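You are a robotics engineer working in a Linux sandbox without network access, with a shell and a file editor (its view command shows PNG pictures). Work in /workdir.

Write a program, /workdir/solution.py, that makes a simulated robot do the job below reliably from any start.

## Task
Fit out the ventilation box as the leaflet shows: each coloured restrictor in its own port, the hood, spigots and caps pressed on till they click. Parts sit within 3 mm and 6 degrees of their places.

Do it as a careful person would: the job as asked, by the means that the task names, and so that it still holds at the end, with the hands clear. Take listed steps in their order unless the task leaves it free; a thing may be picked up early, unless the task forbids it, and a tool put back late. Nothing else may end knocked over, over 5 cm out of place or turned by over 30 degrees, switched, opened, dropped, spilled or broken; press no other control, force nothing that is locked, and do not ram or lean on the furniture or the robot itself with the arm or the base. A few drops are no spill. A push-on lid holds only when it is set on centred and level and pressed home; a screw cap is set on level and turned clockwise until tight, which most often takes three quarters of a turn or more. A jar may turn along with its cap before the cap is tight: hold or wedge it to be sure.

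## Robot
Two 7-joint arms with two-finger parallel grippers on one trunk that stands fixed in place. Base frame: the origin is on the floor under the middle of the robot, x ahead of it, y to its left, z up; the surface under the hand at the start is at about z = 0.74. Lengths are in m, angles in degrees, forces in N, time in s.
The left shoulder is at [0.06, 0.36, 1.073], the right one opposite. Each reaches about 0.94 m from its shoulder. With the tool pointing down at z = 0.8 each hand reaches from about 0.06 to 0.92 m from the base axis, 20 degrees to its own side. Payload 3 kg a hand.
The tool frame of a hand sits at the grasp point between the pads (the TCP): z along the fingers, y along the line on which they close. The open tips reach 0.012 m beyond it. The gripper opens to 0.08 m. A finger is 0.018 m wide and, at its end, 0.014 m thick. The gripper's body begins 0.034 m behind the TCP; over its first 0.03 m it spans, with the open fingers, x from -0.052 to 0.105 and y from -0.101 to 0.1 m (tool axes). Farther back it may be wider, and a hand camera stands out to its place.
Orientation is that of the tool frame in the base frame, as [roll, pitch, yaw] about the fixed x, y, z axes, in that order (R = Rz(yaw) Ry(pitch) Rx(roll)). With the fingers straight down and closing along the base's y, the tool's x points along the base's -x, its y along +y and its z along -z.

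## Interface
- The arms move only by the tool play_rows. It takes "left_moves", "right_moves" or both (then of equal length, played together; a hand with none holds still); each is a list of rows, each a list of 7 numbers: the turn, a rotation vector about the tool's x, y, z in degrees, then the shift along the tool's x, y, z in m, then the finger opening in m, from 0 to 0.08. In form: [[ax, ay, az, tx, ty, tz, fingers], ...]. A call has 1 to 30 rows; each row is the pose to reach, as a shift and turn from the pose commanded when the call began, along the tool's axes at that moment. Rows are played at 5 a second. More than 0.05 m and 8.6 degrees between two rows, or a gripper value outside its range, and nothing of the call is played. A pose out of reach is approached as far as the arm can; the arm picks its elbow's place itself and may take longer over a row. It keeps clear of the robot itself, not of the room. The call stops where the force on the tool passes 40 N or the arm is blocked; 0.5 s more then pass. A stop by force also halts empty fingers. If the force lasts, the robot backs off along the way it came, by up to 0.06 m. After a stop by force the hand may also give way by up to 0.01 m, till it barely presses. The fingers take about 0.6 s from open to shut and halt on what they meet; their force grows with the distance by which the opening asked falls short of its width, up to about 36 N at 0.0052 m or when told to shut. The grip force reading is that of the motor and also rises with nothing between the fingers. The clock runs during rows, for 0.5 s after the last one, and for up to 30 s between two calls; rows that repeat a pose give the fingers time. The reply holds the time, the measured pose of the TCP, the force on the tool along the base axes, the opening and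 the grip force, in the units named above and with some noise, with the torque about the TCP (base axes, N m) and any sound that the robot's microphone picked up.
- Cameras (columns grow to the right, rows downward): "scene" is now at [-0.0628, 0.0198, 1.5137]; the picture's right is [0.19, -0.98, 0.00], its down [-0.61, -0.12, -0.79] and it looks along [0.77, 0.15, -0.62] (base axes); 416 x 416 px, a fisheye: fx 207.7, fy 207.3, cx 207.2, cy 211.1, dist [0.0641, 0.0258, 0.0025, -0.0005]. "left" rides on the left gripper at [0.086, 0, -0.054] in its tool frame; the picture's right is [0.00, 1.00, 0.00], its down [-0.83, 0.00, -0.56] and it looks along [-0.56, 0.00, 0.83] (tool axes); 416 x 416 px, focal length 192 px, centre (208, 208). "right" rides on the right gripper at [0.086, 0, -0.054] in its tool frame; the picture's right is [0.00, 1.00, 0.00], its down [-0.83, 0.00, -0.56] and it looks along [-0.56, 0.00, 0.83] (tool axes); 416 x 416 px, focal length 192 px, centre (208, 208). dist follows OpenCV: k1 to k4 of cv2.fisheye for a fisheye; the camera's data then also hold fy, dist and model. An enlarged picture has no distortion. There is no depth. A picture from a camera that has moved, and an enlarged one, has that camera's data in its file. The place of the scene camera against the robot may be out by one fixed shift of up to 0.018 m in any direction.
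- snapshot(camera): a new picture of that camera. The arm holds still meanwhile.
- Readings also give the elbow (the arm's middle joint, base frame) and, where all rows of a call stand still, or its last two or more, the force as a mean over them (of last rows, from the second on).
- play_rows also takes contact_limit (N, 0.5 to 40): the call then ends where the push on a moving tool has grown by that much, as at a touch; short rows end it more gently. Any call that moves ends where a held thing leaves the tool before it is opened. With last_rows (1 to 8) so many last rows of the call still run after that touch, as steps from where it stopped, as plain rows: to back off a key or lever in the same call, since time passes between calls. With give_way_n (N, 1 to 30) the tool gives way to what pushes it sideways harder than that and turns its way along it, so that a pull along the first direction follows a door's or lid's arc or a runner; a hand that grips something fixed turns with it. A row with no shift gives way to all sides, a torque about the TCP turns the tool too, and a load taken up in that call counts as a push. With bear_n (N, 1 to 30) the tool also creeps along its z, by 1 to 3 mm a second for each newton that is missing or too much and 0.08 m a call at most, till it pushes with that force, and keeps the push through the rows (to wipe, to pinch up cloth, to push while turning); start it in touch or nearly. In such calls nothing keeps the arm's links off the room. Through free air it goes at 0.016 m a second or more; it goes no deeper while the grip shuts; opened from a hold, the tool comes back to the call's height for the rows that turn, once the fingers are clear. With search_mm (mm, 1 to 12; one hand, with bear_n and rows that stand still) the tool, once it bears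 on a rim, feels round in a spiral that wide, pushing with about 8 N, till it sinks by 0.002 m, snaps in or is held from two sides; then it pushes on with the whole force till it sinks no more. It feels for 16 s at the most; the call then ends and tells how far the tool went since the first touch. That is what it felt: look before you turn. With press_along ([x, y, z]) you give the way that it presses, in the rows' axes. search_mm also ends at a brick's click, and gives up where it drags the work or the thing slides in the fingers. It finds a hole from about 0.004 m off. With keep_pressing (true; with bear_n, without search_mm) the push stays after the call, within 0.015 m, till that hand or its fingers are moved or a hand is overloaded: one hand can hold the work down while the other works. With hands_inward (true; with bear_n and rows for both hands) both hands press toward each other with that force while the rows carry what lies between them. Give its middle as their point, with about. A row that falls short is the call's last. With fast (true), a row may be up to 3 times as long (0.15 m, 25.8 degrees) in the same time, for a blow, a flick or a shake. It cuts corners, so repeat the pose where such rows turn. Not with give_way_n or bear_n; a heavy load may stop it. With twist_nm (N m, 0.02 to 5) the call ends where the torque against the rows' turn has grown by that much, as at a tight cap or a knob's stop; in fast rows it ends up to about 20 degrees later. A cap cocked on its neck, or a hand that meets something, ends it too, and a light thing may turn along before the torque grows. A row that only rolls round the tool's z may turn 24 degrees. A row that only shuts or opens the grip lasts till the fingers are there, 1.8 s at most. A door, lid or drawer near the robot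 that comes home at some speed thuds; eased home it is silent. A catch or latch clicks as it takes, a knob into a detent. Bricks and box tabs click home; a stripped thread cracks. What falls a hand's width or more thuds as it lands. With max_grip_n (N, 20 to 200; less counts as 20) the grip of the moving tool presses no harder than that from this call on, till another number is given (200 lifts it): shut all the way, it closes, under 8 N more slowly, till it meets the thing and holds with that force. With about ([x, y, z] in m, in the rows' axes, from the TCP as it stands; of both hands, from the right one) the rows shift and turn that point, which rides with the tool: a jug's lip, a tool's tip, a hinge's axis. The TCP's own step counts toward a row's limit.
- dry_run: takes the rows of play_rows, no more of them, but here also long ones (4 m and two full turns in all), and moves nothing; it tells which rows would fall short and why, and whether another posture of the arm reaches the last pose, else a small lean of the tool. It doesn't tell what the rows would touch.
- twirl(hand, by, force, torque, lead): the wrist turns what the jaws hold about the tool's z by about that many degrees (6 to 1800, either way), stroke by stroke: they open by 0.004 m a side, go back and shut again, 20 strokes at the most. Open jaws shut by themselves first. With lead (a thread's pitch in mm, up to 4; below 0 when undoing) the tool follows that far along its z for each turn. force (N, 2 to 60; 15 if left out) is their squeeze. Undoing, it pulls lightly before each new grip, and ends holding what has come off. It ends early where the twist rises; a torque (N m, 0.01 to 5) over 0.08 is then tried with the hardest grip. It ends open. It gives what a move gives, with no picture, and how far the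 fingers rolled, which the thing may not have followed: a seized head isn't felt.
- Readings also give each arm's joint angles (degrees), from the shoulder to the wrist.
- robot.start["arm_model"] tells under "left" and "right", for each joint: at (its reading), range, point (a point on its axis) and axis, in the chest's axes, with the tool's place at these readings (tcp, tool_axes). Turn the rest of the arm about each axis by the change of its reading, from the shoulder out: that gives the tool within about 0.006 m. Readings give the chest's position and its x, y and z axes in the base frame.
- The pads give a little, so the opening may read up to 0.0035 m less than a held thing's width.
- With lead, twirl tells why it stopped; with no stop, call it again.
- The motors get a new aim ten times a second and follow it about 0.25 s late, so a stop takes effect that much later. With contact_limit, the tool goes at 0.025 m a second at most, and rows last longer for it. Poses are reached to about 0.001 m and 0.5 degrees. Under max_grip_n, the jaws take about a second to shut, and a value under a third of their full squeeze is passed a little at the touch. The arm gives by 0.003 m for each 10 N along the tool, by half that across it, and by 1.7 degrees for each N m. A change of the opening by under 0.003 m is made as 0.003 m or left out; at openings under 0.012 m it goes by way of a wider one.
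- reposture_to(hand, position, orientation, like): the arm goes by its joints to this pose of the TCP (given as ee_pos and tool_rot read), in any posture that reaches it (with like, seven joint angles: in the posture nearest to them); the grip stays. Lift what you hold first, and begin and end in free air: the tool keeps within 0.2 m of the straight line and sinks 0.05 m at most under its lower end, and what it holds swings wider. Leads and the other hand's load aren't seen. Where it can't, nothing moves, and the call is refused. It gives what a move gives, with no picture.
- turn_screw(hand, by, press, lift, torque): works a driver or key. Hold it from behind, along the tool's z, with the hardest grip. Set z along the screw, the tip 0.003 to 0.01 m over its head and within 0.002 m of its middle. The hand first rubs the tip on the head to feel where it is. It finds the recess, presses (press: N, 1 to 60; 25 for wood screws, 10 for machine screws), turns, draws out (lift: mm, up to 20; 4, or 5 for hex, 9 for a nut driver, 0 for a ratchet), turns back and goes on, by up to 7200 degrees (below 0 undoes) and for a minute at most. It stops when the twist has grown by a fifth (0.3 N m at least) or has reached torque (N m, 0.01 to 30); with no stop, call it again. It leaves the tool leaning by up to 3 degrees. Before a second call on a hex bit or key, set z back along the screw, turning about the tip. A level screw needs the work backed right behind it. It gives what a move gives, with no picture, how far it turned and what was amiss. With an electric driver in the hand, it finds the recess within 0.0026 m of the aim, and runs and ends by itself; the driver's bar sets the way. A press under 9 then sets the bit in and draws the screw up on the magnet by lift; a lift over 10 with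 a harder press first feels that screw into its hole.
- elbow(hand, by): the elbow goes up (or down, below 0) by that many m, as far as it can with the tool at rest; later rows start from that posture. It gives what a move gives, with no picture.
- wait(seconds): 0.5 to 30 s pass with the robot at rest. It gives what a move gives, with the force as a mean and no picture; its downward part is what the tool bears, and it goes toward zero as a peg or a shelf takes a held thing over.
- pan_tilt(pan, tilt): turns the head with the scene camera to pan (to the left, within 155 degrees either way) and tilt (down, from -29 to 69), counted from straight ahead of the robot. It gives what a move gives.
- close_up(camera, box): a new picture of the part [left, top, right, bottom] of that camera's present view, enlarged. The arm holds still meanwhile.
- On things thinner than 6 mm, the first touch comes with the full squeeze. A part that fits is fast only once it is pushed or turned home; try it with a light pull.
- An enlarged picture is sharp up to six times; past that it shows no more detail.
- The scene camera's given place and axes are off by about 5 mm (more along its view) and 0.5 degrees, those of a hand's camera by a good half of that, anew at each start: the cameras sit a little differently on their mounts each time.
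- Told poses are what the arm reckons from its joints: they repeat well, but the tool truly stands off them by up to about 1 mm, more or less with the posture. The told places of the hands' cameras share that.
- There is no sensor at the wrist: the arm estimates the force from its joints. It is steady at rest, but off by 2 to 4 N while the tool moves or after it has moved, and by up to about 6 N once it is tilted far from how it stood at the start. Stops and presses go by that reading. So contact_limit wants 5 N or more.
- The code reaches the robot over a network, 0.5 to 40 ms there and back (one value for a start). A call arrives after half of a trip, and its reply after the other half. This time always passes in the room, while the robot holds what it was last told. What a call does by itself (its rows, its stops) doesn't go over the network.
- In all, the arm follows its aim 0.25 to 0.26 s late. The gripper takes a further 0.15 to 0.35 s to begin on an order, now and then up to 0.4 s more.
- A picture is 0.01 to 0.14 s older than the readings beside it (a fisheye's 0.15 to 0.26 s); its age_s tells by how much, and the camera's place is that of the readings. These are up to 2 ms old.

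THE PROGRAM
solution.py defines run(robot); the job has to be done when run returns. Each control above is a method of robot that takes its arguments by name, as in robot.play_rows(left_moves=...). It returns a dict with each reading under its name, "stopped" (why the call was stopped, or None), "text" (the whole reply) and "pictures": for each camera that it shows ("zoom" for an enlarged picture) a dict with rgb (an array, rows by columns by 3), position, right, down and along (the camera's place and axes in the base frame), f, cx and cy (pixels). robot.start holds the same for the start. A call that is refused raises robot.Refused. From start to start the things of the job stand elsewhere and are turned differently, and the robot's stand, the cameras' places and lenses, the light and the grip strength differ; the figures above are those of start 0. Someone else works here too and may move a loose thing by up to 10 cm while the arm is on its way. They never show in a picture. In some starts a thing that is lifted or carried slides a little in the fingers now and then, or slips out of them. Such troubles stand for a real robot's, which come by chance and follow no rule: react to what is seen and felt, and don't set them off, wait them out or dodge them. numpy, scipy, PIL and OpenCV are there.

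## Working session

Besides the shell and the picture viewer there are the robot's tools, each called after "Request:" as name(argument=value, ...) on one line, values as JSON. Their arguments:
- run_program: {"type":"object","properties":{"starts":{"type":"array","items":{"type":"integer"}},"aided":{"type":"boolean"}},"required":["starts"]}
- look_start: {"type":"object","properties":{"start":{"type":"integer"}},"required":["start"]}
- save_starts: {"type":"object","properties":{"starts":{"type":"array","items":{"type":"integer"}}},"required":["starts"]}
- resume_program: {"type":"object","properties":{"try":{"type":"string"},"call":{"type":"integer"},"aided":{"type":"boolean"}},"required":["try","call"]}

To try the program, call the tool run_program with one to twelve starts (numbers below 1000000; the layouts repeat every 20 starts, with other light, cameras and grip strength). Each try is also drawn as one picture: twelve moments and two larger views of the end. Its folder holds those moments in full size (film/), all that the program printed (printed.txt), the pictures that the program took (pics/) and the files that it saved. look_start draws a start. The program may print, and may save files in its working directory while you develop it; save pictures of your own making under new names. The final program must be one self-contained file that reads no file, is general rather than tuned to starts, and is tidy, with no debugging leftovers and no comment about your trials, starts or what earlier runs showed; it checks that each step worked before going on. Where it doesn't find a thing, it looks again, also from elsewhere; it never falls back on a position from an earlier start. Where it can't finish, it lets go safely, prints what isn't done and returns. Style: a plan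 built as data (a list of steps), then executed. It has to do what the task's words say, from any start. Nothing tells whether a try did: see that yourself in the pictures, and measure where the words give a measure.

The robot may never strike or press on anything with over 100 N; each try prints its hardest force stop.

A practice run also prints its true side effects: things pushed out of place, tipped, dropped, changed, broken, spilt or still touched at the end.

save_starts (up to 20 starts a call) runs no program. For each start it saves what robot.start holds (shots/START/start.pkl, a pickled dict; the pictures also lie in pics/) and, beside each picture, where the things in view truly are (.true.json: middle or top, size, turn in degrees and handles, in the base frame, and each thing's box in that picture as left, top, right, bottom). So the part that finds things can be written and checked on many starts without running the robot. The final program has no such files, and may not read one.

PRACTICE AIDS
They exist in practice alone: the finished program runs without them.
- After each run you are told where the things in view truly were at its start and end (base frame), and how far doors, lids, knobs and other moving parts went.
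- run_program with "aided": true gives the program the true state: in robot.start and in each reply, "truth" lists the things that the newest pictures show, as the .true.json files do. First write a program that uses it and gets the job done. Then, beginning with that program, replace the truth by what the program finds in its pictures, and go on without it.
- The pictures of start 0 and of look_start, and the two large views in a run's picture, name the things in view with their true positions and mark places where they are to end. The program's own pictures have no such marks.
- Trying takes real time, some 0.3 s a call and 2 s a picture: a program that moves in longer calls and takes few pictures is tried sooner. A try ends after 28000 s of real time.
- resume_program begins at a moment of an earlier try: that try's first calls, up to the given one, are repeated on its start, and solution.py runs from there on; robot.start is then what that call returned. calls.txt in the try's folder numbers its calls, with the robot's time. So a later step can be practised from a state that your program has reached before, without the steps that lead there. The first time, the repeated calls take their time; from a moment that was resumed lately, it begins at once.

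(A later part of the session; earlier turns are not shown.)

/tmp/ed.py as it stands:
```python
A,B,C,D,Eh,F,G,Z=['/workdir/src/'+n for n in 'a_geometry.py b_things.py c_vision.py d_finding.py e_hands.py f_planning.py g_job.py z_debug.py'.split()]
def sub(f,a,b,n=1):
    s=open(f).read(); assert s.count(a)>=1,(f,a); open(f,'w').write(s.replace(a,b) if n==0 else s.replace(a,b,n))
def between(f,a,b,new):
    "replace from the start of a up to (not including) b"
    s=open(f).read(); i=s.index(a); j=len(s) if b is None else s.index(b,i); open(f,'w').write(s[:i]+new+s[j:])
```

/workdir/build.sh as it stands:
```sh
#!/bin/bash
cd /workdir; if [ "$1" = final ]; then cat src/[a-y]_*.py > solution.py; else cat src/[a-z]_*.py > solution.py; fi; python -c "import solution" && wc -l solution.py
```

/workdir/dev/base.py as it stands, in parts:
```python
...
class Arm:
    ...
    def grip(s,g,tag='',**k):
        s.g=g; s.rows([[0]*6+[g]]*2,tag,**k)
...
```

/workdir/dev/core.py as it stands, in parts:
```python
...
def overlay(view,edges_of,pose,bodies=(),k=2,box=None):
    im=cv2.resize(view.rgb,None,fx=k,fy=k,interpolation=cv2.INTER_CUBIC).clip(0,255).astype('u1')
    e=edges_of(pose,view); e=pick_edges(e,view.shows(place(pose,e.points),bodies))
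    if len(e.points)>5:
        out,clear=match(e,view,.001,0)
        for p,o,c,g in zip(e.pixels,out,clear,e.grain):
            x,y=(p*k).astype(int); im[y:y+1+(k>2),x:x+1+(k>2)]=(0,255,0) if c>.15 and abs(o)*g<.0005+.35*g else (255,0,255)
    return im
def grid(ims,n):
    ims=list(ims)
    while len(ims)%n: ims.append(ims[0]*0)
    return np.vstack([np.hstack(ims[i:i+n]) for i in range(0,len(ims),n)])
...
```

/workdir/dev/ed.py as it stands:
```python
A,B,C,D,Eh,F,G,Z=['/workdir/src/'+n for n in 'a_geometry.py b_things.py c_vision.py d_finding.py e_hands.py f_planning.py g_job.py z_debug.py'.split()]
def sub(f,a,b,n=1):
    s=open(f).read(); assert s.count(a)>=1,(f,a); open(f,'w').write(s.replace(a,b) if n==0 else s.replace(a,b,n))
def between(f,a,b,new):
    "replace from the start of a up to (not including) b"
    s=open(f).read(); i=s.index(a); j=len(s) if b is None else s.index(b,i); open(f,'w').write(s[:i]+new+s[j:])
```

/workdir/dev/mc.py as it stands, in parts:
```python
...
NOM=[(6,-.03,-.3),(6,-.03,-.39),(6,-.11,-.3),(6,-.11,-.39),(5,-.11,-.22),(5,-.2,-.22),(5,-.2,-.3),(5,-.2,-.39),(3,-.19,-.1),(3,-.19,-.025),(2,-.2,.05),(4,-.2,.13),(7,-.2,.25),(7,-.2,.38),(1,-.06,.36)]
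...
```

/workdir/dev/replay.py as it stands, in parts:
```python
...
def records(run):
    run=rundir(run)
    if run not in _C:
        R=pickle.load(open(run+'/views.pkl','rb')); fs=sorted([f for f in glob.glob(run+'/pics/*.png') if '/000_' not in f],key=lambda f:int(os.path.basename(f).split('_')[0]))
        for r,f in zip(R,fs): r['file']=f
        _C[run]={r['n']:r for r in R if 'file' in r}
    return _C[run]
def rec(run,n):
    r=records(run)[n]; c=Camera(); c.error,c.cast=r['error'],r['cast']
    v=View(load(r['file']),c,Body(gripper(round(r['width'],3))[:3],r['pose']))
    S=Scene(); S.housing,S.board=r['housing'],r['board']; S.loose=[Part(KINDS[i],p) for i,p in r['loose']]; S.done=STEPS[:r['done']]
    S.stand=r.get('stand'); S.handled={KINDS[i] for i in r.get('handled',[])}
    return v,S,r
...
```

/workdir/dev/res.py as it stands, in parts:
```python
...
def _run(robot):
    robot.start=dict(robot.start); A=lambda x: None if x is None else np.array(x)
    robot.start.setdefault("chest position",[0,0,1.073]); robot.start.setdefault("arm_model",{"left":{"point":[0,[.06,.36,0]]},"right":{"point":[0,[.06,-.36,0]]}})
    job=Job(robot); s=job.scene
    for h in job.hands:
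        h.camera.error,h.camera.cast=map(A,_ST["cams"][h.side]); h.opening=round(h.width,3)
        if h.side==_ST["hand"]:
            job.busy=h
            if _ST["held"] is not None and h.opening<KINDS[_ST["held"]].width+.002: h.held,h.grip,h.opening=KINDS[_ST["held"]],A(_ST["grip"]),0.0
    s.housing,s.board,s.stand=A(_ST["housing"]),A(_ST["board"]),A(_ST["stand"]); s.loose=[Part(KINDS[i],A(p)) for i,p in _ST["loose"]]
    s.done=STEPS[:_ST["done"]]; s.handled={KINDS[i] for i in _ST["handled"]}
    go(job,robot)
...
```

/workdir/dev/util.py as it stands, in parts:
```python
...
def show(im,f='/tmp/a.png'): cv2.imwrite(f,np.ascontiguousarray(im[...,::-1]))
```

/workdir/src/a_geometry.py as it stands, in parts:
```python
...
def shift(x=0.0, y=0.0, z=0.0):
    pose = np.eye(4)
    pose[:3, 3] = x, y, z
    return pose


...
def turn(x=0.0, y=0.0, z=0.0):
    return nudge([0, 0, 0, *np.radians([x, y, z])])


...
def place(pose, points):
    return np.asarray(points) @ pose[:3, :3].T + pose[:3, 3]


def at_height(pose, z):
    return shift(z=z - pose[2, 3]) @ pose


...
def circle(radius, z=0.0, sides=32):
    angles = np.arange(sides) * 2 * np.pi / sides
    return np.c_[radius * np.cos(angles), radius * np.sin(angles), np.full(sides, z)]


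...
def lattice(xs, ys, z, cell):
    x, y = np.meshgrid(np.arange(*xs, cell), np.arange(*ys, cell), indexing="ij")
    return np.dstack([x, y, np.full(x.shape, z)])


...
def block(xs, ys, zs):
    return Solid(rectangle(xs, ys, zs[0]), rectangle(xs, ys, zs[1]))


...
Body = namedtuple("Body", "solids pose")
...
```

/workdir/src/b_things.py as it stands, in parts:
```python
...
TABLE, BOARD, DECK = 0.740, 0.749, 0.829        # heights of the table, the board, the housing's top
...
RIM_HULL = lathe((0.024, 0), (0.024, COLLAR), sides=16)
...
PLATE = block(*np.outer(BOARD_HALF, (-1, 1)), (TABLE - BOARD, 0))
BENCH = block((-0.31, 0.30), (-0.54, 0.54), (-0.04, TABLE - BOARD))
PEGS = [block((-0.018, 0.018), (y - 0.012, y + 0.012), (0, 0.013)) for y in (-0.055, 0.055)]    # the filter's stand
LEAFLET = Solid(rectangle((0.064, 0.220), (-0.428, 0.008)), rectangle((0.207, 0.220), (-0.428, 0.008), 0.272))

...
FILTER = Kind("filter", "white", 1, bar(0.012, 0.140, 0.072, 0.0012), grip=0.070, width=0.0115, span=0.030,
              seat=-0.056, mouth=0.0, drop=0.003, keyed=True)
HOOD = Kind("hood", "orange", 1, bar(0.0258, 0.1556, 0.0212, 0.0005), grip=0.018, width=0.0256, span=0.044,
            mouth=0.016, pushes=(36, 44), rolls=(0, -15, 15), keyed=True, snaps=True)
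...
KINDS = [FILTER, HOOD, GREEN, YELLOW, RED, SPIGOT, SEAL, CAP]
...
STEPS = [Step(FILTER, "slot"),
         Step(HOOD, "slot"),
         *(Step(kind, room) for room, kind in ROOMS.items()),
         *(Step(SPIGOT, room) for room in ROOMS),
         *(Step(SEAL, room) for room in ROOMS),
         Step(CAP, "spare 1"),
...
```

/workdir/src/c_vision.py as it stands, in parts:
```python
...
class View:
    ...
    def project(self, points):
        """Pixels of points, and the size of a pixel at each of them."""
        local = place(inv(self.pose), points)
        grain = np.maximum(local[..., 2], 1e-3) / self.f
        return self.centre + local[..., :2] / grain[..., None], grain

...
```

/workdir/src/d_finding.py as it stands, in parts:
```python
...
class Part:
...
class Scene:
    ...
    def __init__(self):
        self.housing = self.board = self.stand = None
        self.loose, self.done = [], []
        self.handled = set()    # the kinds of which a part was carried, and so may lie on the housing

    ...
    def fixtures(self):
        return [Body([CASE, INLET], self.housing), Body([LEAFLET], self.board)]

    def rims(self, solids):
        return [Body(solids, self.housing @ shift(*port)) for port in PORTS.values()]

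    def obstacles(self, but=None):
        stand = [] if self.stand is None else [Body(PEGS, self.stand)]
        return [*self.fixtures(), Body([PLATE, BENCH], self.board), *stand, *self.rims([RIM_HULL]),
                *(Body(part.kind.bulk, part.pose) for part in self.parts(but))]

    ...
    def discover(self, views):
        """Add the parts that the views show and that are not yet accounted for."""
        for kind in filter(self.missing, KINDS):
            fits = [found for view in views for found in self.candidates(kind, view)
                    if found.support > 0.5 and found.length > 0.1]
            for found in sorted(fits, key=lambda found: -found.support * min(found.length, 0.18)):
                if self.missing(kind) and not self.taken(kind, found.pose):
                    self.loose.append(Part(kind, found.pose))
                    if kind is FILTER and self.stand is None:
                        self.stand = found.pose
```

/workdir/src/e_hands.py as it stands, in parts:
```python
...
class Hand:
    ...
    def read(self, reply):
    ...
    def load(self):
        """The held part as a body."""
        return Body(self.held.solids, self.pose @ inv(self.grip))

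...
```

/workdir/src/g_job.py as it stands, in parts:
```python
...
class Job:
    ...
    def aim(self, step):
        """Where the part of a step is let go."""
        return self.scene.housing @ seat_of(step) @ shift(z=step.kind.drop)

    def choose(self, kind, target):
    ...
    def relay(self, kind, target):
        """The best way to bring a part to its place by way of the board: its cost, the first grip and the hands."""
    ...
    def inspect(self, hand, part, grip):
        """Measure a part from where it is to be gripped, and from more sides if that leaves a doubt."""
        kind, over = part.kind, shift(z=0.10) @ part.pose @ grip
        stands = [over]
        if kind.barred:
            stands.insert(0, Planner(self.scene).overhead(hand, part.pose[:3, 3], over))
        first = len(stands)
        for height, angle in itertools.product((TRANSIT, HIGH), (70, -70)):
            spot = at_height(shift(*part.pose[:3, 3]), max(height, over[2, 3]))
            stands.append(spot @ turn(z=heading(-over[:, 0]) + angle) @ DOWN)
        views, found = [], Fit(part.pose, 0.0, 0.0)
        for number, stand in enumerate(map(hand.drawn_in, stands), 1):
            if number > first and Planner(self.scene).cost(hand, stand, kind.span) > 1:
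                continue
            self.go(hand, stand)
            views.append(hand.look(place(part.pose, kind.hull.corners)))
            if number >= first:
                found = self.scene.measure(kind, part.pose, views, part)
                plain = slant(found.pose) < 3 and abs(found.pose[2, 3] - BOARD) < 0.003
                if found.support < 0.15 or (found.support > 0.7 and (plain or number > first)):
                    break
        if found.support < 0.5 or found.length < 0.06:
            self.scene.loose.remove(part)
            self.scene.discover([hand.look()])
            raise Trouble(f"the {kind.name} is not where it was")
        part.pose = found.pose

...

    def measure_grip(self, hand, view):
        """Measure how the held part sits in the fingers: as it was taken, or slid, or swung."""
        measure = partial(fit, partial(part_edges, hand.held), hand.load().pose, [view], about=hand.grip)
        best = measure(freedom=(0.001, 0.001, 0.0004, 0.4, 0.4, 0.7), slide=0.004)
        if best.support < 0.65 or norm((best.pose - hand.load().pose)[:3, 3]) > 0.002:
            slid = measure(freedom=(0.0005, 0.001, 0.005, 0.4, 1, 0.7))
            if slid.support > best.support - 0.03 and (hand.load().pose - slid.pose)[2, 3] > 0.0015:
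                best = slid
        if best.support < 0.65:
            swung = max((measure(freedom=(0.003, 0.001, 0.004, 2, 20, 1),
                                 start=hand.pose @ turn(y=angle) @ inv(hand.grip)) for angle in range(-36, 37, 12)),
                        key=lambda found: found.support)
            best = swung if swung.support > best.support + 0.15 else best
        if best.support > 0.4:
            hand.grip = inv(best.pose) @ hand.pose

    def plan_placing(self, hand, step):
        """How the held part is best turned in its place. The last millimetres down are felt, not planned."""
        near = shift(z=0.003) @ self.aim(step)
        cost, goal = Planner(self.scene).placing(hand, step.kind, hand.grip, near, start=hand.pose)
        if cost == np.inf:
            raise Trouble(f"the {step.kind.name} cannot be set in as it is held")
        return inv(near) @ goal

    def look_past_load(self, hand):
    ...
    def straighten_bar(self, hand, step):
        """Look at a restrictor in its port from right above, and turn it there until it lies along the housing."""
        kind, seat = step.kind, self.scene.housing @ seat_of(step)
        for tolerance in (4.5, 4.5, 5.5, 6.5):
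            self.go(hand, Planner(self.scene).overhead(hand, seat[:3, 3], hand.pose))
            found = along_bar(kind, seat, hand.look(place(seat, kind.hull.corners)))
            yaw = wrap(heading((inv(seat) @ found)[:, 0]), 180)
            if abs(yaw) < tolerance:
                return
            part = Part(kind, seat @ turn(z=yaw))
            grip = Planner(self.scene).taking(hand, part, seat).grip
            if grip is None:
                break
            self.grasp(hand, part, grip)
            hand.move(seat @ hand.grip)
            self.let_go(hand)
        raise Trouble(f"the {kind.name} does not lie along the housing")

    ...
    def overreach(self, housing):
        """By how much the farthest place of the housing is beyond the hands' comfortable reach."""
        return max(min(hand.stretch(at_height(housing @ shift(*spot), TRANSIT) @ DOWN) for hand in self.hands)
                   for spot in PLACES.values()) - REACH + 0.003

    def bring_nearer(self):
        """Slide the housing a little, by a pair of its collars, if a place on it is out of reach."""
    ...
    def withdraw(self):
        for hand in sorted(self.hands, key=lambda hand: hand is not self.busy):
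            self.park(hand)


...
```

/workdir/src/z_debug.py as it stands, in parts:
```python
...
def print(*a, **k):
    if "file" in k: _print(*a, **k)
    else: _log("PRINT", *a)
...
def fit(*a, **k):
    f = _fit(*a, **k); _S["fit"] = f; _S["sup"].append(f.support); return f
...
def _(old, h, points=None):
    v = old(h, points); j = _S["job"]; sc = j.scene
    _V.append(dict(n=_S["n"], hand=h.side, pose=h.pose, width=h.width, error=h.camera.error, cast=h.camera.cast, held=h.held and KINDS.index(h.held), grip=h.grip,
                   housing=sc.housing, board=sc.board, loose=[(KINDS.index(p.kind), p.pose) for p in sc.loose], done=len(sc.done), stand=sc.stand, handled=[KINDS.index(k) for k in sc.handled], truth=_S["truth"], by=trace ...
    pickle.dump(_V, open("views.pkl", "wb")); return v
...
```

View /tmp/a.png

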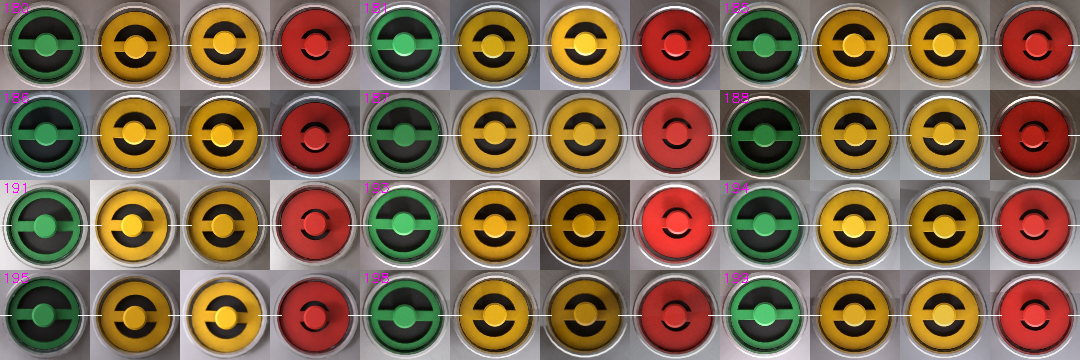

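```bash
cd /workdir && sed -n '/STEP.*hood/,/STEP.*green/p' runs/031_start185/log.txt | grep -v "track" | cut -c1-130 | head -50;  sed -n '/STEP.*filter/,/STEP.*green/p' runs/031_start194/log.txt | grep -v "track\|grip" | cut -c1-130; python - <<'E'
import sys; sys.path.insert(0,'/workdir/dev')
from replay import *
ims=[]
for run,n in (('031_start185',55),('031_start185',58),('031_start185',90),('030_start162',58)):
    R=records(run); n=min(R,key=lambda k:abs(k-n)); v,S,r=rec(run,n); ims.append(cv2.resize(overlay(v,partial(part_edges,HOOD),r['pose']@inv(r['grip']),k=1),(416,416)))
R=records('031_start194')
for n in [n for n in R if 50<n<75 and R[n]['by']=='inspect'][:2]:
    v,S,r=rec('031_start194',n); im=v.rgb.astype('u1').copy()
    for s in PEGS:
        for p in v.project(place(S.stand,s.corners))[0]: cv2.circle(im,tuple(np.int32(p)),2,(0,255,0),-1)
    ims.append(cv2.resize(im,(416,416)))
show(grid(ims,3))
E
```

```text
  88.3 STEP #43 hood slot
  88.3  #43 take left cost 0.6 lean 0 [708. 397. 749.] 
  92.7   #47 measure 0.99/0.35 [-1.8  0.7 -0.3] slant 0 vs truth 
  97.3   #50 feel from [ 0. -0.] to [ 0.   0.1 -0.1] F [-1.7 -0.5  1.7]
  98.8   closed 0.0253
 100.1   w 0.0253 twist 26 q [-10  40   7 104  -8  37 -14]
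 103.7   #55 grip 0.50,0.52,0.52 [ 0.3 -0.2  0.1 -0.  -0.2 -0.4] w 0.0253 vs truth 
 105.2   #57 grip 0.53,0.54,0.55 [ 0.3  0.2  0.  -0.  -0.1  0. ] w 0.0253 vs truth 
 105.2   #58 grip 0.54,0.53,0.55 [ 0.4 -0.  -0.   0.  -0.1  0. ] w 0.0253 vs truth 
 108.3   #60 feel from [0.1 0. ] to [ 0.4  0.  18.7] F [-1.8 -1.1  1.5]
 111.2   #64 grip 0.50,0.50,0.51 [ 0.1 -0.2  0.1 -0.  -0.1  0. ] w 0.0253 vs truth 
 112.7   #66 grip 0.53,0.53,0.55 [ 0.1  0.1  0.  -0.  -0.  -0.1] w 0.0253 vs truth 
 112.7   #67 grip 0.54,0.54,0.55 [ 0.1  0.1  0.  -0.  -0.   0. ] w 0.0253 vs truth 
 117.9   #72 feel from [ 0.1 -0.1] to [ 0.6 -0.4 18.9] F [-1.5 -1.3  1.6]
 121.8   #76 feel from [ 0.1 -0.4] to [ 0.6 -0.5 18.6] F [-0.3 -1.4  1.5]
 127.7   #83 feel from [ 0.2 -0.3] to [ 0.2 -0.3 18.6] F [-2.6  0.2  0.3]
 130.6   #87 grip 0.51,0.51,0.52 [ 0.2  0.   0.  -0.  -0.1  0.1] w 0.0253 vs truth 
 132.0   #89 grip 0.54,0.54,0.54 [ 0.3 -0.5 -0.1  0.   0.   0. ] w 0.0253 vs truth 
 132.0   #90 grip 0.54,0.54,0.54 [ 0.3 -0.  -0.1  0.   0.1  0. ] w 0.0253 vs truth 
 137.6   #96 feel from [-0.2 -0.2] to [ 0.5 -0.1 18.4] F [-1.4 -0.9  1.6]
 140.9   #99 feel from [-0.2  0.2] to [ 0.4  0.2 18.5] F [-1.3 -0.9  0.8]
 144.1   #102 feel from [-0.2 -0. ] to [ 0.3 -0.1 18.4] F [-2.   1.   0.8]
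 150.0   #109 feel from [-0.   0.3] to [ 0.6  0.  18.4] F [-0.1 -0.5  1.5]
 151.8 PRINT hood at slot: the hood does not go into its place
 160.6   #115 feel from [ 0.2 -0.6] to [0.4 1.  0.5] F [-0.7  1.4 -0.2]
 162.5   #116 feel from [0.4 1. ] to [ 0.1 -0.1  3.6] F [-1.4  0.5  1.3]
 164.9 STEP #118 hood slot
 164.9  #118 take left cost 0.6 lean 0 [771. 408. 749.] 
 166.0   #120 measure 0.52/0.35 [ 0.9 -0.2  0. ] slant 0 vs truth 
 169.7   #123 measure 0.54/0.73 [ 0.7 -0.5 -0.7] slant 0 vs truth 
 174.1   #125 measure 0.54/1.11 [ 1.1  0.5 -1.5] slant 1 vs truth 
 178.7   #127 measure 0.54/1.48 [ 1.2  0.3 -1.3] slant 1 vs truth 
 183.2   #129 measure 0.55/1.86 [ 1.3  0.5 -1.4] slant 1 vs truth 
 190.8   #133 feel from [-0.  -0.4] to [-0.7  0.4 -0.2] F [-0.4  0.6  1.6]
 192.5   closed 0.0253
 193.8   w 0.0253 twist -50 q [-16  50  15  86 -16  45 -86]
 195.4    #136 heard thud stopped row 5 (left hand): the held thing left the tool; 
 195.4 PRINT hood at slot: the hood slipped out of the fingers
 195.4 STEP #136 hood slot
 198.9   #138 discover ['hoo'] missing []
 198.9  #138 take left cost 0.7 lean 0 [775. 458. 749.] 
 204.1   #141 measure 0.98/0.35 [-0.5  0.3 -0.3] slant 0 vs truth 
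 208.7   #144 feel from [ 0.1 -0. ] to [ 0.1 -0.   0.1] F [-1.6  0.1  1.8]
 210.0   closed 0.0253
 211.3   w 0.0253 twist -53 q [-18  52  13  82 -14  48 -91]
 216.1   #149 grip 0.93 [ 1.  -0.4  0.2 -0.  -0.1  0. ] w 0.0253 vs truth 
 217.2   #151 grip 1.00 [ 0.1  0.5  0.1 -0.   0.   0.1] w 0.0253 vs truth 
 217.2   #152 grip 1.00 [ 0.1  0.   0.2 -0.   0.1 -0. ] w 0.0253 vs truth 
 221.8   #155 feel from [ 0.4 -0.1] to [ 0.1 -0.1  3.6] F [0.5 0.3 2. ]
 226.0   #159 press True [ 0 -0 10]-0.1 [-3  0 19]-0.3 [-5  1 24]-1.1 [-2  0  3]-1.1
  36.4 STEP #22 filter slot
  36.4  #22 take left cost 0.4 lean 0 [668. 198. 756.] 
  71.7   #25 measure 0.16/0.36 [ 1.4 -3.9 -6.7] slant 0 vs truth 
  76.2   #28 measure 0.11/0.73 [ 0.6 -3.5 -6.6] slant 0 vs truth 
  76.2   #29 discover ['fil'] missing []
  76.2 PRINT filter at slot: the filter is not where it was
  76.2 STEP #29 filter slot
  76.2  #29 take left cost 1.4 lean 0 [666. 226. 749.] 
  81.6   #32 measure 0.92/0.30 [-0.  -0.7 -0.1] slant 0 vs truth 
  86.2   #35 feel from [ 0.2 -0.2] to [-0.4  0.3  0.7] F [2.8 0.6 1.1]
  87.8   closed 0.0115
  89.1   w 0.0115 twist 59 q [  2  30  11 112  -9  39  20]
  97.0   #45 feel from [ 0.1 -0.2] to [0.6 0.5 0.9] F [-0.1  1.3  0.7]
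  99.7   #48 sits 0.98/0.24 [ 0.1  0.3  0.1 -0.3  0.1  0.2] True vs truth  
  99.7 STEP #48 hood slot
  99.7  #48 take left cost 0.9 lean 0 [617. 271. 749.] 
 104.0   #52 measure 0.99/0.35 [-1.7  1.4 -0.2] slant 0 vs truth 
 108.6   #55 feel from [0.8 0.1] to [ 0.1 -0.3  9.4] F [1.4 3.7 1.3]
 109.7 PRINT hood at slot: the fingers met something on their way to the hood
 109.7 STEP #56 hood slot
 109.7  #56 take left cost 2.0 lean 0 [615. 272. 749.] 
 118.7   #61 measure 0.89/0.35 [-0.   0.3  0.1] slant 0 vs truth 
 123.2   #64 feel from [ 0.1 -0.2] to [-0.4 -0.6  9.1] F [ 2.   2.6 -0.6]
 124.4 PRINT hood at slot: the fingers met something on their way to the hood
 124.4 STEP #65 hood slot
 124.4  #65 take left cost 2.4 lean 0 [615. 272. 749.] 
 133.5   #70 measure 0.98/0.31 [ 0.3 -0.   0.3] slant 0 vs truth 
 138.3   #73 feel from [0.6 0.4] to [-0.4 -0.2 -0.7] F [3.  0.9 0.2]
 139.6   closed 0.0254
 140.9   w 0.0254 twist 52 q [ -4  24  12 134 -12  23  15]
 149.2   #83 feel from [ 0.1 -0.1] to [-0.3 -0.1  5.6] F [-0.9  2.  -0.4]
 162.5   #94 feel from [0.2 0.2] to [0.1 0.5 3.1] F [-0.4  1.8 -1. ]
 166.8   #98 press True [-0  2  8]-0.2 [-1  2 16]-0.4 [-3  3 23]-1.6 [0 1 3]-1.4
 169.4   #100 pushed 1.1 lean 0
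 169.4 STEP #100 green restrictor lounge
```

View /tmp/a.png

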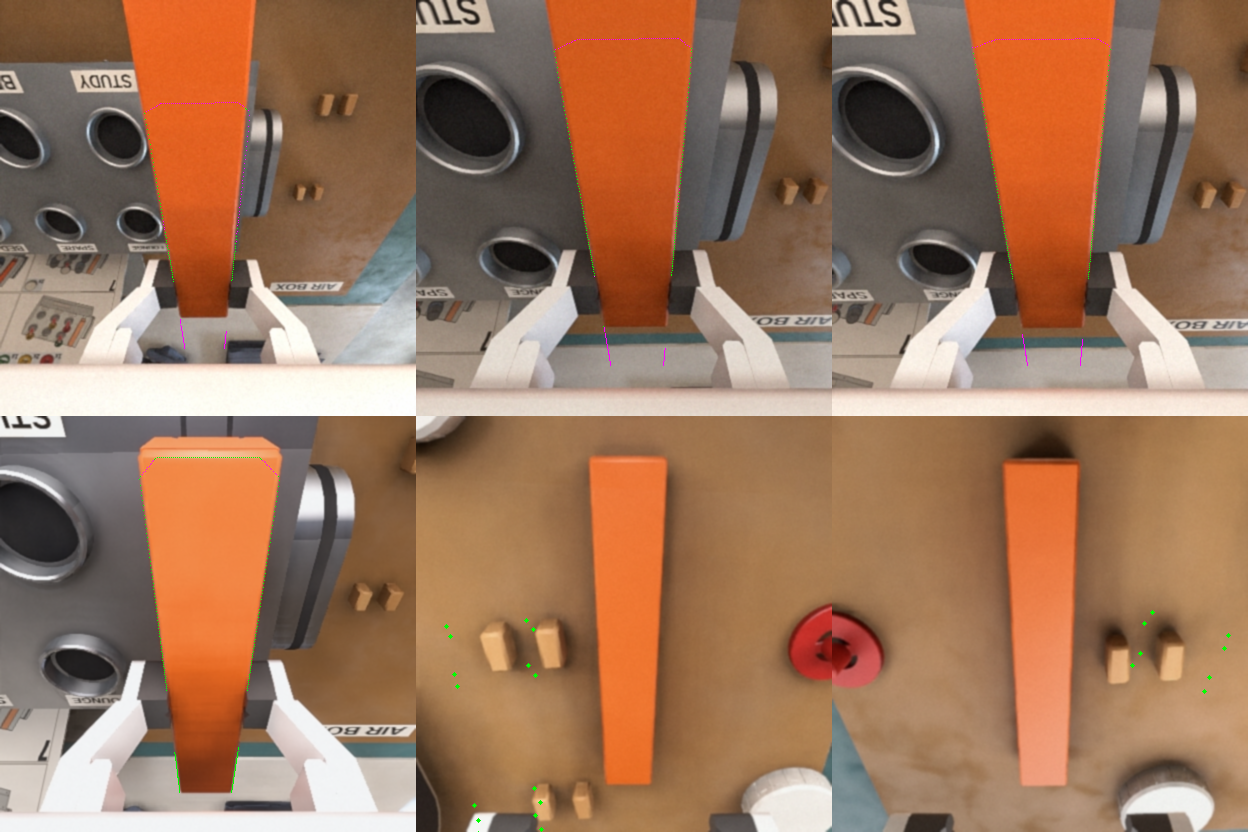

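```bash
cd /workdir && python - <<'E'
import glob,re,collections
S=collections.defaultdict(list); Gp=collections.defaultdict(list); H=[]; bars=[]
for d in sorted(glob.glob('runs/02[4-9]_*')+glob.glob('runs/03*')):
    try: L=open(d+'/log.txt').read().split('\n')
    except: continue
    kind=None; last=None; nb=0
    for l in L:
        if 'STEP' in l: kind=l.split()[3]; nb=0; hs=[]; 
        if 'STEP' in l and kind=='hood': H.append((d[5:],hs))
        if ' measure ' in l: last=float(l.split('measure ')[1][:4])
        if 'closed' in l and last: S[kind].append(last); last=None
        if ' grip ' in l:
            Gp[kind].append(max(float(x) for x in l.split('grip ')[1].split()[0].split(',')))
            if kind=='hood': hs.append('g'+l.split('[')[1].split()[0])
        if 'feel' in l and kind=='hood': hs.append(l.split('to [')[1].split(']')[0].split()[-1])
        if ' bar ' in l:
            if nb==0: bars.append(int(l.split()[-1]))
            nb+=1
for k in S: print(k,len(S[k]),'inspect',sorted(S[k])[:7],'grip',sorted(Gp[k])[:14])
for d,h in H:
    if len(h)>5: print(d,' '.join(h[:16]))
print(sorted(collections.Counter(bars).items()))
print(sorted(float(h[4]) for d,h in H if len(h)==5))
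E
```

```text
filter 38 inspect [0.82, 0.83, 0.84, 0.84, 0.86, 0.86, 0.86] grip [0.74, 0.74, 0.75, 0.75, 0.75, 0.75, 0.76, 0.76, 0.76, 0.76, 0.76, 0.76, 0.76, 0.77]
hood 45 inspect [0.55, 0.85, 0.88, 0.9, 0.9, 0.91, 0.92] grip [0.51, 0.52, 0.52, 0.54, 0.54, 0.55, 0.55, 0.55, 0.55, 0.77, 0.79, 0.85, 0.86, 0.87]
green 38 inspect [0.71, 0.85, 0.86, 0.86, 0.86, 0.87, 0.87] grip [0.65, 0.68, 0.72, 0.74, 0.74, 0.75, 0.76, 0.76, 0.76, 0.76, 0.76, 0.77, 0.77, 0.77]
yellow 85 inspect [0.7, 0.72, 0.72, 0.77, 0.79, 0.8, 0.81] grip [0.66, 0.69, 0.7, 0.7, 0.72, 0.72, 0.74, 0.74, 0.74, 0.74, 0.74, 0.74, 0.75, 0.75]
red 43 inspect [0.7, 0.72, 0.73, 0.74, 0.77, 0.88, 0.89] grip [0.66, 0.72, 0.73, 0.74, 0.74, 0.75, 0.76, 0.77, 0.77, 0.78, 0.8, 0.81, 0.82, 0.82]
spigot 154 inspect [0.59, 0.62, 0.67, 0.73, 0.75, 0.75, 0.79] grip [0.62, 0.65, 0.65, 0.65, 0.66, 0.66, 0.66, 0.66, 0.67, 0.67, 0.68, 0.68, 0.69, 0.69]
seal 157 inspect [0.88, 0.89, 0.89, 0.9, 0.91, 0.91, 0.92] grip [0.77, 0.78, 0.79, 0.81, 0.81, 0.81, 0.81, 0.81, 0.82, 0.82, 0.83, 0.84, 0.84, 0.84]
cap 74 inspect [0.8, 0.89, 0.91, 0.92, 0.92, 0.93, 0.93] grip [0.67, 0.71, 0.71, 0.72, 0.72, 0.73, 0.75, 0.76, 0.77, 0.77, 0.78, 0.78, 0.79, 0.79]
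024_start147 0.2 g-0.7 g0.3 g0. 3.6 3.2
024_start157 0.1 g0.2 g-0.2 g-0.1 13.2 g0.2 g-0.4 g-0.1 3.9
027_start135 0.4 g0.9 g0. g-0. 4.3 3.7
027_start147 0.3 g-1. g-0.2 g0. 4. 3.2
029_start156 -0.5 g1.7 g-0.4 g-0.3 21.1 g0.2 g-0. g-0.3 19.6 19.7 4.8
030_start162 0.6 g-1.8 g-0. g-0. 17.7 g0. g0.6 g0.1 16.2 15.6 4.4
031_start185 -0.1 g0.3 g0.3 g0.4 18.7 g0.1 g0.1 g0.1 18.9 18.6 18.6 g0.2 g0.3 g0.3 18.4 18.5
031_start194 -0.7 g0.2 g0.6 g0. 5.6 3.1
031_start195 0.6 g0.7 g-0. g0.2 4.3 3.4
[(-11, 1), (-10, 1), (-9, 2), (-5, 1), (-4, 7), (-3, 5), (-2, 13), (-1, 25), (0, 65), (1, 25), (2, 6), (3, 3), (5, 1), (9, 1), (10, 1), (11, 1)]
[3.6, 3.6, 3.6, 3.7, 3.8, 3.8, 3.9, 3.9, 3.9, 4.0, 4.0, 4.0, 4.1, 4.1, 4.1, 4.1, 4.1, 4.1, 4.2, 4.2, 4.2, 4.3, 4.3, 4.3, 4.3, 4.3, 4.3, 4.4, 4.4, 4.5, 4.5]
```

```bash
cd /workdir && cat > /tmp/e1.py <<'E'
import sys; sys.path.insert(0,'/workdir/dev')
from ed import *
between(B,"PEGS = [","LEAFLET =",'''PEGS = [block((x - 0.013, x + 0.013), (0.241, 0.281), (0, 0.013)) for x in (-0.119, -0.009)]    # the filter's stand
''')
sub(D,"self.housing = self.board = self.stand = None","self.housing = self.board = None")
sub(D,'''        stand = [] if self.stand is None else [Body(PEGS, self.stand)]
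        return [*self.fixtures(), Body([PLATE, BENCH], self.board), *stand, *self.rims([RIM_HULL]),''','''        return [*self.fixtures(), Body([PLATE, BENCH, *PEGS], self.board), *self.rims([RIM_HULL]),''')
sub(D,'''                    if kind is FILTER and self.stand is None:
                        self.stand = found.pose
''','')
sub(Z,"stand=sc.stand, ","stand=None, ")
between(G,"    def measure_grip(","    def plan_placing(",'''    def measure_grip(self, hand, view):
        """Measure how the held part sits in the fingers: as it was taken, or slid, swung or off its middle."""
        kind, pose = hand.load().solids and hand.held, hand.load().pose

        def measure(guess, freedom, **options):
            return fit(partial(part_edges, kind), guess, [view], freedom, about=inv(guess) @ hand.pose, **options)

        best = measure(pose, (0.001, 0.001, 0.0004, 0.4, 0.4, 0.7), slide=0.004)
        if best.support < 0.65 or norm((best.pose - pose)[:3, 3]) > 0.002:
            slid = measure(pose, (0.0005, 0.001, 0.005, 0.4, 1, 0.7))
            if slid.support > best.support - 0.03 and (pose - slid.pose)[2, 3] > 0.0015:
                best = slid
        if best.support < 0.65:
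            fits = [measure(pose, (0.003, 0.001, 0.004, 2, 20, 1), start=hand.pose @ turn(y=angle) @ inv(hand.grip))
                    for angle in range(-36, 37, 12)]
            if not kind.round:
                fits += [measure(pose @ shift(y=along), (0.005, 0.001, 0.0004, 0.4, 0.4, 0.7))
                         for along in np.linspace(-0.07, 0.07, 15)]
            other = max(fits, key=lambda found: found.support)
            best = other if other.support > best.support + 0.15 else best
        if best.support > 0.4:
            hand.grip = inv(best.pose) @ hand.pose

'''.replace("hand.load().solids and ",""))
sub(G,"if found.support < 0.5 or found.length < 0.06:","if found.support < (0.5 if kind.round else 0.65) or found.length < 0.06:")
sub(G,"(4.5, 4.5, 5.5, 6.5)","(3.5, 4.5, 4.5, 5.5, 6.5)")
E
python /tmp/e1.py; ./build.sh; python - <<'E'
import sys; sys.path.insert(0,'/workdir/dev')
from replay import *
class Rb: start=pickle.load(open('/workdir/shots/7/start.pkl','rb'))
ims=[]
for n in (55,57,58):
    v,S,r=rec('031_start185',n); J=Job(Rb); h=J.hands[0]; h.pose=r['pose']; h.held=HOOD; h.grip=r['grip']; t=time.time(); J.measure_grip(h,v); print(n,h.grip[:3,3]*1000,time.time()-t)
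    ims.append(cv2.resize(overlay(v,partial(part_edges,HOOD),h.load().pose,k=1),(416,416)))
for run in ('031_start194','031_start185','031_start195'):
    R=records(run); n=[n for n in R if R[n]['by']=='inspect' and R[n]['done']==1][0]
    v,S,r=rec(run,n); im=v.rgb.astype('u1').copy()
    for s in PEGS:
        for p in v.project(place(S.board,s.corners))[0]: cv2.circle(im,tuple(np.int32(p)),2,(0,255,0),-1)
    ims.append(cv2.resize(im,(416,416)))
show(cv2.resize(grid(ims,3),None,fx=.8,fy=.8))
E
```

```text
1644 solution.py
55 [  0.01 -56.65  18.15] 0.9167227745056152
57 [ -0.17 -55.72  18.17] 0.886857271194458
58 [ -0.16 -55.76  18.13] 0.9899048805236816
```

View /tmp/a.png

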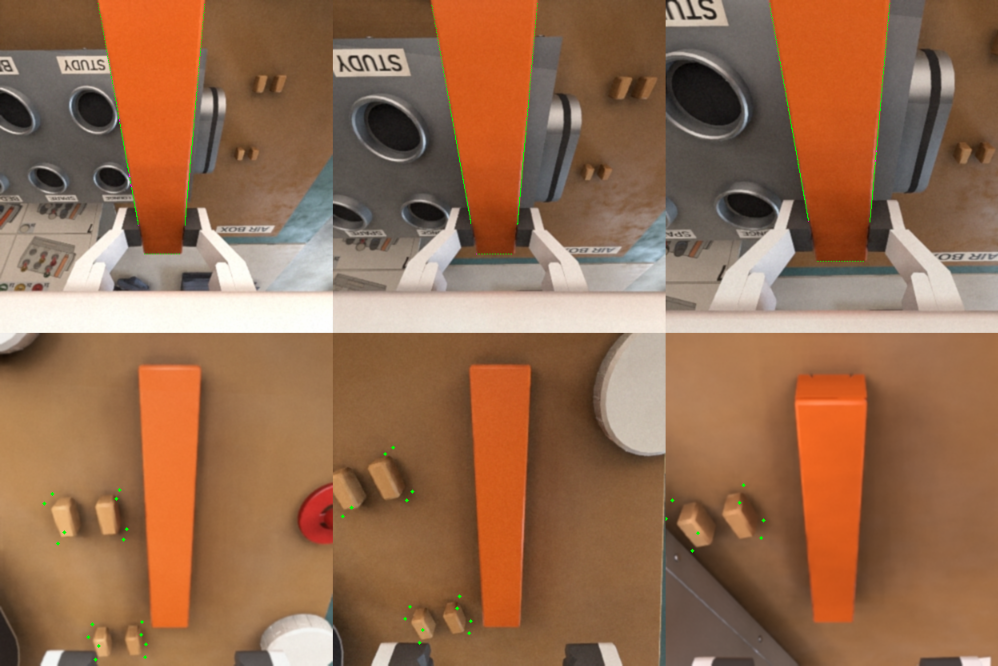

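```bash
cd /workdir && cat > dev/mc2.py <<'E'
import sys; sys.path.insert(0,'/workdir/dev')
from mc import *
def sim2(a):
    bx,by,hx,hy,yaw=a; J=Job(Rb); S=J.scene; S.board=B=shift(bx,by,BOARD); S.housing=at_height(B@shift(hx,hy)@turn(z=yaw),DECK)
    S.loose=[Part(FILTER,B@shift(-.064,.261)@turn(z=90))]+[Part(KINDS[i],B@shift(x,y)@turn(z=20*n if i!=1 else 0)) for n,(i,x,y) in enumerate(NOM)]
    S.loose[-1].pose=B@shift(-.06,.38)@turn(z=90)
    o=J.overreach(S.housing)
    if o>0:
        slide=min((shift(*spot) for spot in lattice((-0.04, 0.041), (-0.04, 0.041), 0, 0.004).reshape(-1, 3) if norm(spot) < 0.043),key=lambda s:1000*max(0,J.overreach(s@S.housing)+.003)+50*norm(s[:2,3]))
        S.housing=slide@S.housing
    out=[]
    for step in STEPS:
        tgt=J.aim(step); c=J.choose(step.kind,tgt); cost,part,how=c.cost,c.part,'d'
        if c.cost>2:
            cr,first,hands=J.relay(step.kind,tgt)
            if cr<cost: cost,part,how=cr,first.part,'r'
        if cost==np.inf: part=[p for p in S.loose if p.kind is step.kind][0]
        if cost>2.5: out.append('%s/%s %s%.1f'%(step.kind.name[:4],step.place,how,cost))
        S.loose.remove(part); S.done.append(step)
    return a,round(o*1000),round(J.overreach(S.housing)*1000),out
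if __name__=='__main__':
    from multiprocessing import Pool
    A=[(bx,by,hx,hy,yaw) for bx,by in ((.78,.1),(.78,-.05),(.74,-.05),(.74,.16)) for hx,hy,yaw in ((.064,.127,183),(.06,.131,4),(.12,.21,90))]
    with Pool(2) as P:
        for r in P.imap(sim2,A): print(*r,flush=True)
E
timeout 570 python dev/mc2.py
```

```text
(0.78, 0.1, 0.064, 0.127, 183) 110 69 ['filt/slot dinf', 'hood/slot dinf']
(0.78, 0.1, 0.06, 0.131, 4) 142 101 ['filt/slot dinf', 'yell/bed 1 d3.0', 'spig/bed 1 d2.6', 'seal/bed 1 d3.5', 'cap/spare 2 dinf']
(0.78, 0.1, 0.12, 0.21, 90) 98 59 ['yell/bed 2 d2.8', 'red /study d2.9', 'spig/study r2.8', 'seal/bed 2 d2.7', 'seal/study r3.0', 'cap/spare 2 d3.6']
(0.78, -0.05, 0.064, 0.127, 183) 143 102 ['filt/slot dinf', 'hood/slot dinf', 'seal/lounge r3.2']
(0.78, -0.05, 0.06, 0.131, 4) 180 138 ['filt/slot dinf', 'yell/bed 1 dinf', 'yell/bed 2 d2.9', 'spig/bed 1 d4.0', 'spig/bed 2 r2.9', 'seal/bed 1 r5.0', 'seal/bed 2 r3.9', 'cap/spare 1 d2.7', 'cap/spare 2 dinf']
(0.78, -0.05, 0.12, 0.21, 90) 125 83 ['filt/slot d2.7', 'hood/slot d2.9', 'yell/bed 2 d3.0', 'red /study d3.0', 'spig/bed 2 r2.7', 'spig/study r3.0', 'seal/bed 2 r3.8', 'seal/study r4.0', 'cap/spare 2 d3.5']
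(0.74, -0.05, 0.064, 0.127, 183) 105 64 ['filt/slot dinf', 'hood/slot dinf']
(0.74, -0.05, 0.06, 0.131, 4) 142 101 ['filt/slot dinf', 'yell/bed 1 d2.9', 'spig/bed 1 d2.8', 'seal/bed 1 r4.2', 'seal/bed 2 d3.2', 'cap/spare 2 dinf']
(0.74, -0.05, 0.12, 0.21, 90) 87 45 ['seal/study r3.0']
(0.74, 0.16, 0.064, 0.127, 183) 64 23 ['filt/slot dinf', 'hood/slot dinf']
(0.74, 0.16, 0.06, 0.131, 4) 94 53 ['filt/slot dinf', 'seal/bed 1 d2.5', 'cap/spare 2 dinf']
(0.74, 0.16, 0.12, 0.21, 90) 67 26 []
```

```bash
cd /workdir && head -12 runs/030_start163/log.txt | cut -c1-160; cat > /tmp/g1.py <<'E'
def go(job,robot):
    s=job.scene; job.overreach=lambda H,x=s.housing[0,3]: H[0,3]-x+0.04; job.bring_nearer(); job.withdraw()
E
N=$(grep -m1 "STEP" runs/030_start163/log.txt | sed 's/.*#\([0-9]*\).*/\1/'); echo $N; sed -i 's/s.housing,s.board,s.stand=A(_ST\["housing"\]),A(_ST\["board"\]),A(_ST\["stand"\])/s.housing,s.board=A(_ST["housing"]),A(_ST["board"])/' dev/res.py; python dev/res.py 030_start163 $N /tmp/g1.py
```

```text
  21.5 cal right 3 [-1.4  1.1 -4.   0.1 -0.2 -0.1] [783.2 246.1]
  38.2 cal left 3 [-1.6 -2.1 -1.   0.  -0.1 -0. ] [781.7 246. ]
  38.2   #23 discover ['fil', 'hoo', 'gre', 'yel', 'yel', 'red', 'spi', 'spi', 'spi', 'spi', 'sea', 'sea', 'sea', 'sea', 'cap', 'cap'] missing []
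  71.5   #25 track 0.85/1.22 [-0.2  0.3  0.2  0.  -0.  -0.1] z 0.2
  74.7   #27 feel from [-0.2  0.4] to [-0.6  0.3  0.5] F [-0.8  0.7  0.7]
  76.7   closed 0.0502
  83.0   #32 track 0.86/1.25 [ 0.3 -0.   1.9  0.  -0.1  0.9] z 0.3
  83.0 nearer 45.7 -> 8.4 [ 35.  -13.8   0.3  -0.    0.    1. ]
  83.0 STEP #32 filter slot
  83.0  #32 take left cost 2.7 lean 14 [650. 380. 749.] 
  86.4   #35 measure 0.86/0.31 [-2.1 -1.4 -0. ] slant 0 vs truth 
  94.0   #41 feel from [0.4 0.1] to [-0.8 -0.1 -0.7] F [ 0.9  0.5 -0.2]
32
left 0 None
```

Request:
resume_program(try="030_start163", call=32)

```text
start 163: the program ran to its end; ended at 107 s after 10 calls; force stops 0; side effects: none; picture: runs/032_start163/film.png
truly, at the start (base frame, m): air distribution housing middle [0.782, 0.246, 0.793], turned -175.0 degrees; pleated filter middle [0.651, 0.378, 0.785], turned -89.0 degrees; green flow restrictor middle [0.495, 0.257, 0.76], turned -84.0 degrees; yellow flow restrictor middle [0.473, 0.105, 0.76], turned -168.0 degrees; red flow restrictor middle [0.665, 0.511, 0.76], turned 17.0 degrees; yellow flow restrictor middle [0.476, 0.177, 0.76], turned -106.0 degrees; blue duct seal middle [0.503, 0.012, 0.754], turned -82.0 degrees; blue duct seal middle [0.579, -0.332, 0.752], turned 108.0 degrees; blue duct seal middle [0.686, 0.024, 0.754], turned 173.0 degrees; blue duct seal middle [0.735, -0.299, 0.754], turned -71.0 degrees; orange filter hood middle [0.554, 0.45, 0.759], turned 120.0 degrees; black duct spigot middle [0.499, -0.11, 0.774], turned -124.0 degrees; black duct spigot middle [0.524, -0.195, 0.774], turned -89.0 degrees; black duct spigot middle [0.476, -0.284, 0.774], turned -6.0 degrees; black duct spigot middle [0.666,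 -0.093, 0.774], turned -92.0 degrees; white blanking cap middle [0.512, 0.355, 0.757], turned -89.0 degrees
truly, at the end (base frame, m): air distribution housing middle [0.712, 0.248, 0.793], turned -174.0 degrees; pleated filter middle [0.647, 0.378, 0.785], turned -89.0 degrees; yellow flow restrictor middle [0.47, 0.104, 0.76], turned -168.0 degrees; yellow flow restrictor middle [0.472, 0.176, 0.76], turned -106.0 degrees; blue duct seal middle [0.499, 0.012, 0.754], turned -81.0 degrees; blue duct seal middle [0.578, -0.333, 0.752], turned 109.0 degrees; blue duct seal middle [0.683, 0.024, 0.754], turned 173.0 degrees; blue duct seal middle [0.732, -0.298, 0.754], turned -71.0 degrees; orange filter hood middle [0.549, 0.449, 0.759], turned 120.0 degrees; black duct spigot middle [0.496, -0.111, 0.774], turned -124.0 degrees; black duct spigot middle [0.521, -0.196, 0.774], turned -88.0 degrees; black duct spigot middle [0.474, -0.285, 0.774], turned -5.0 degrees; black duct spigot middle [0.663, -0.093, 0.774], turned -92.0 degrees; white blanking cap middle [0.507, 0.354, 0.757], turned -88.0 degrees; white blanking cap middle [0.564, 0.539, 0.757], turned -89.0 degrees
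done 0
```

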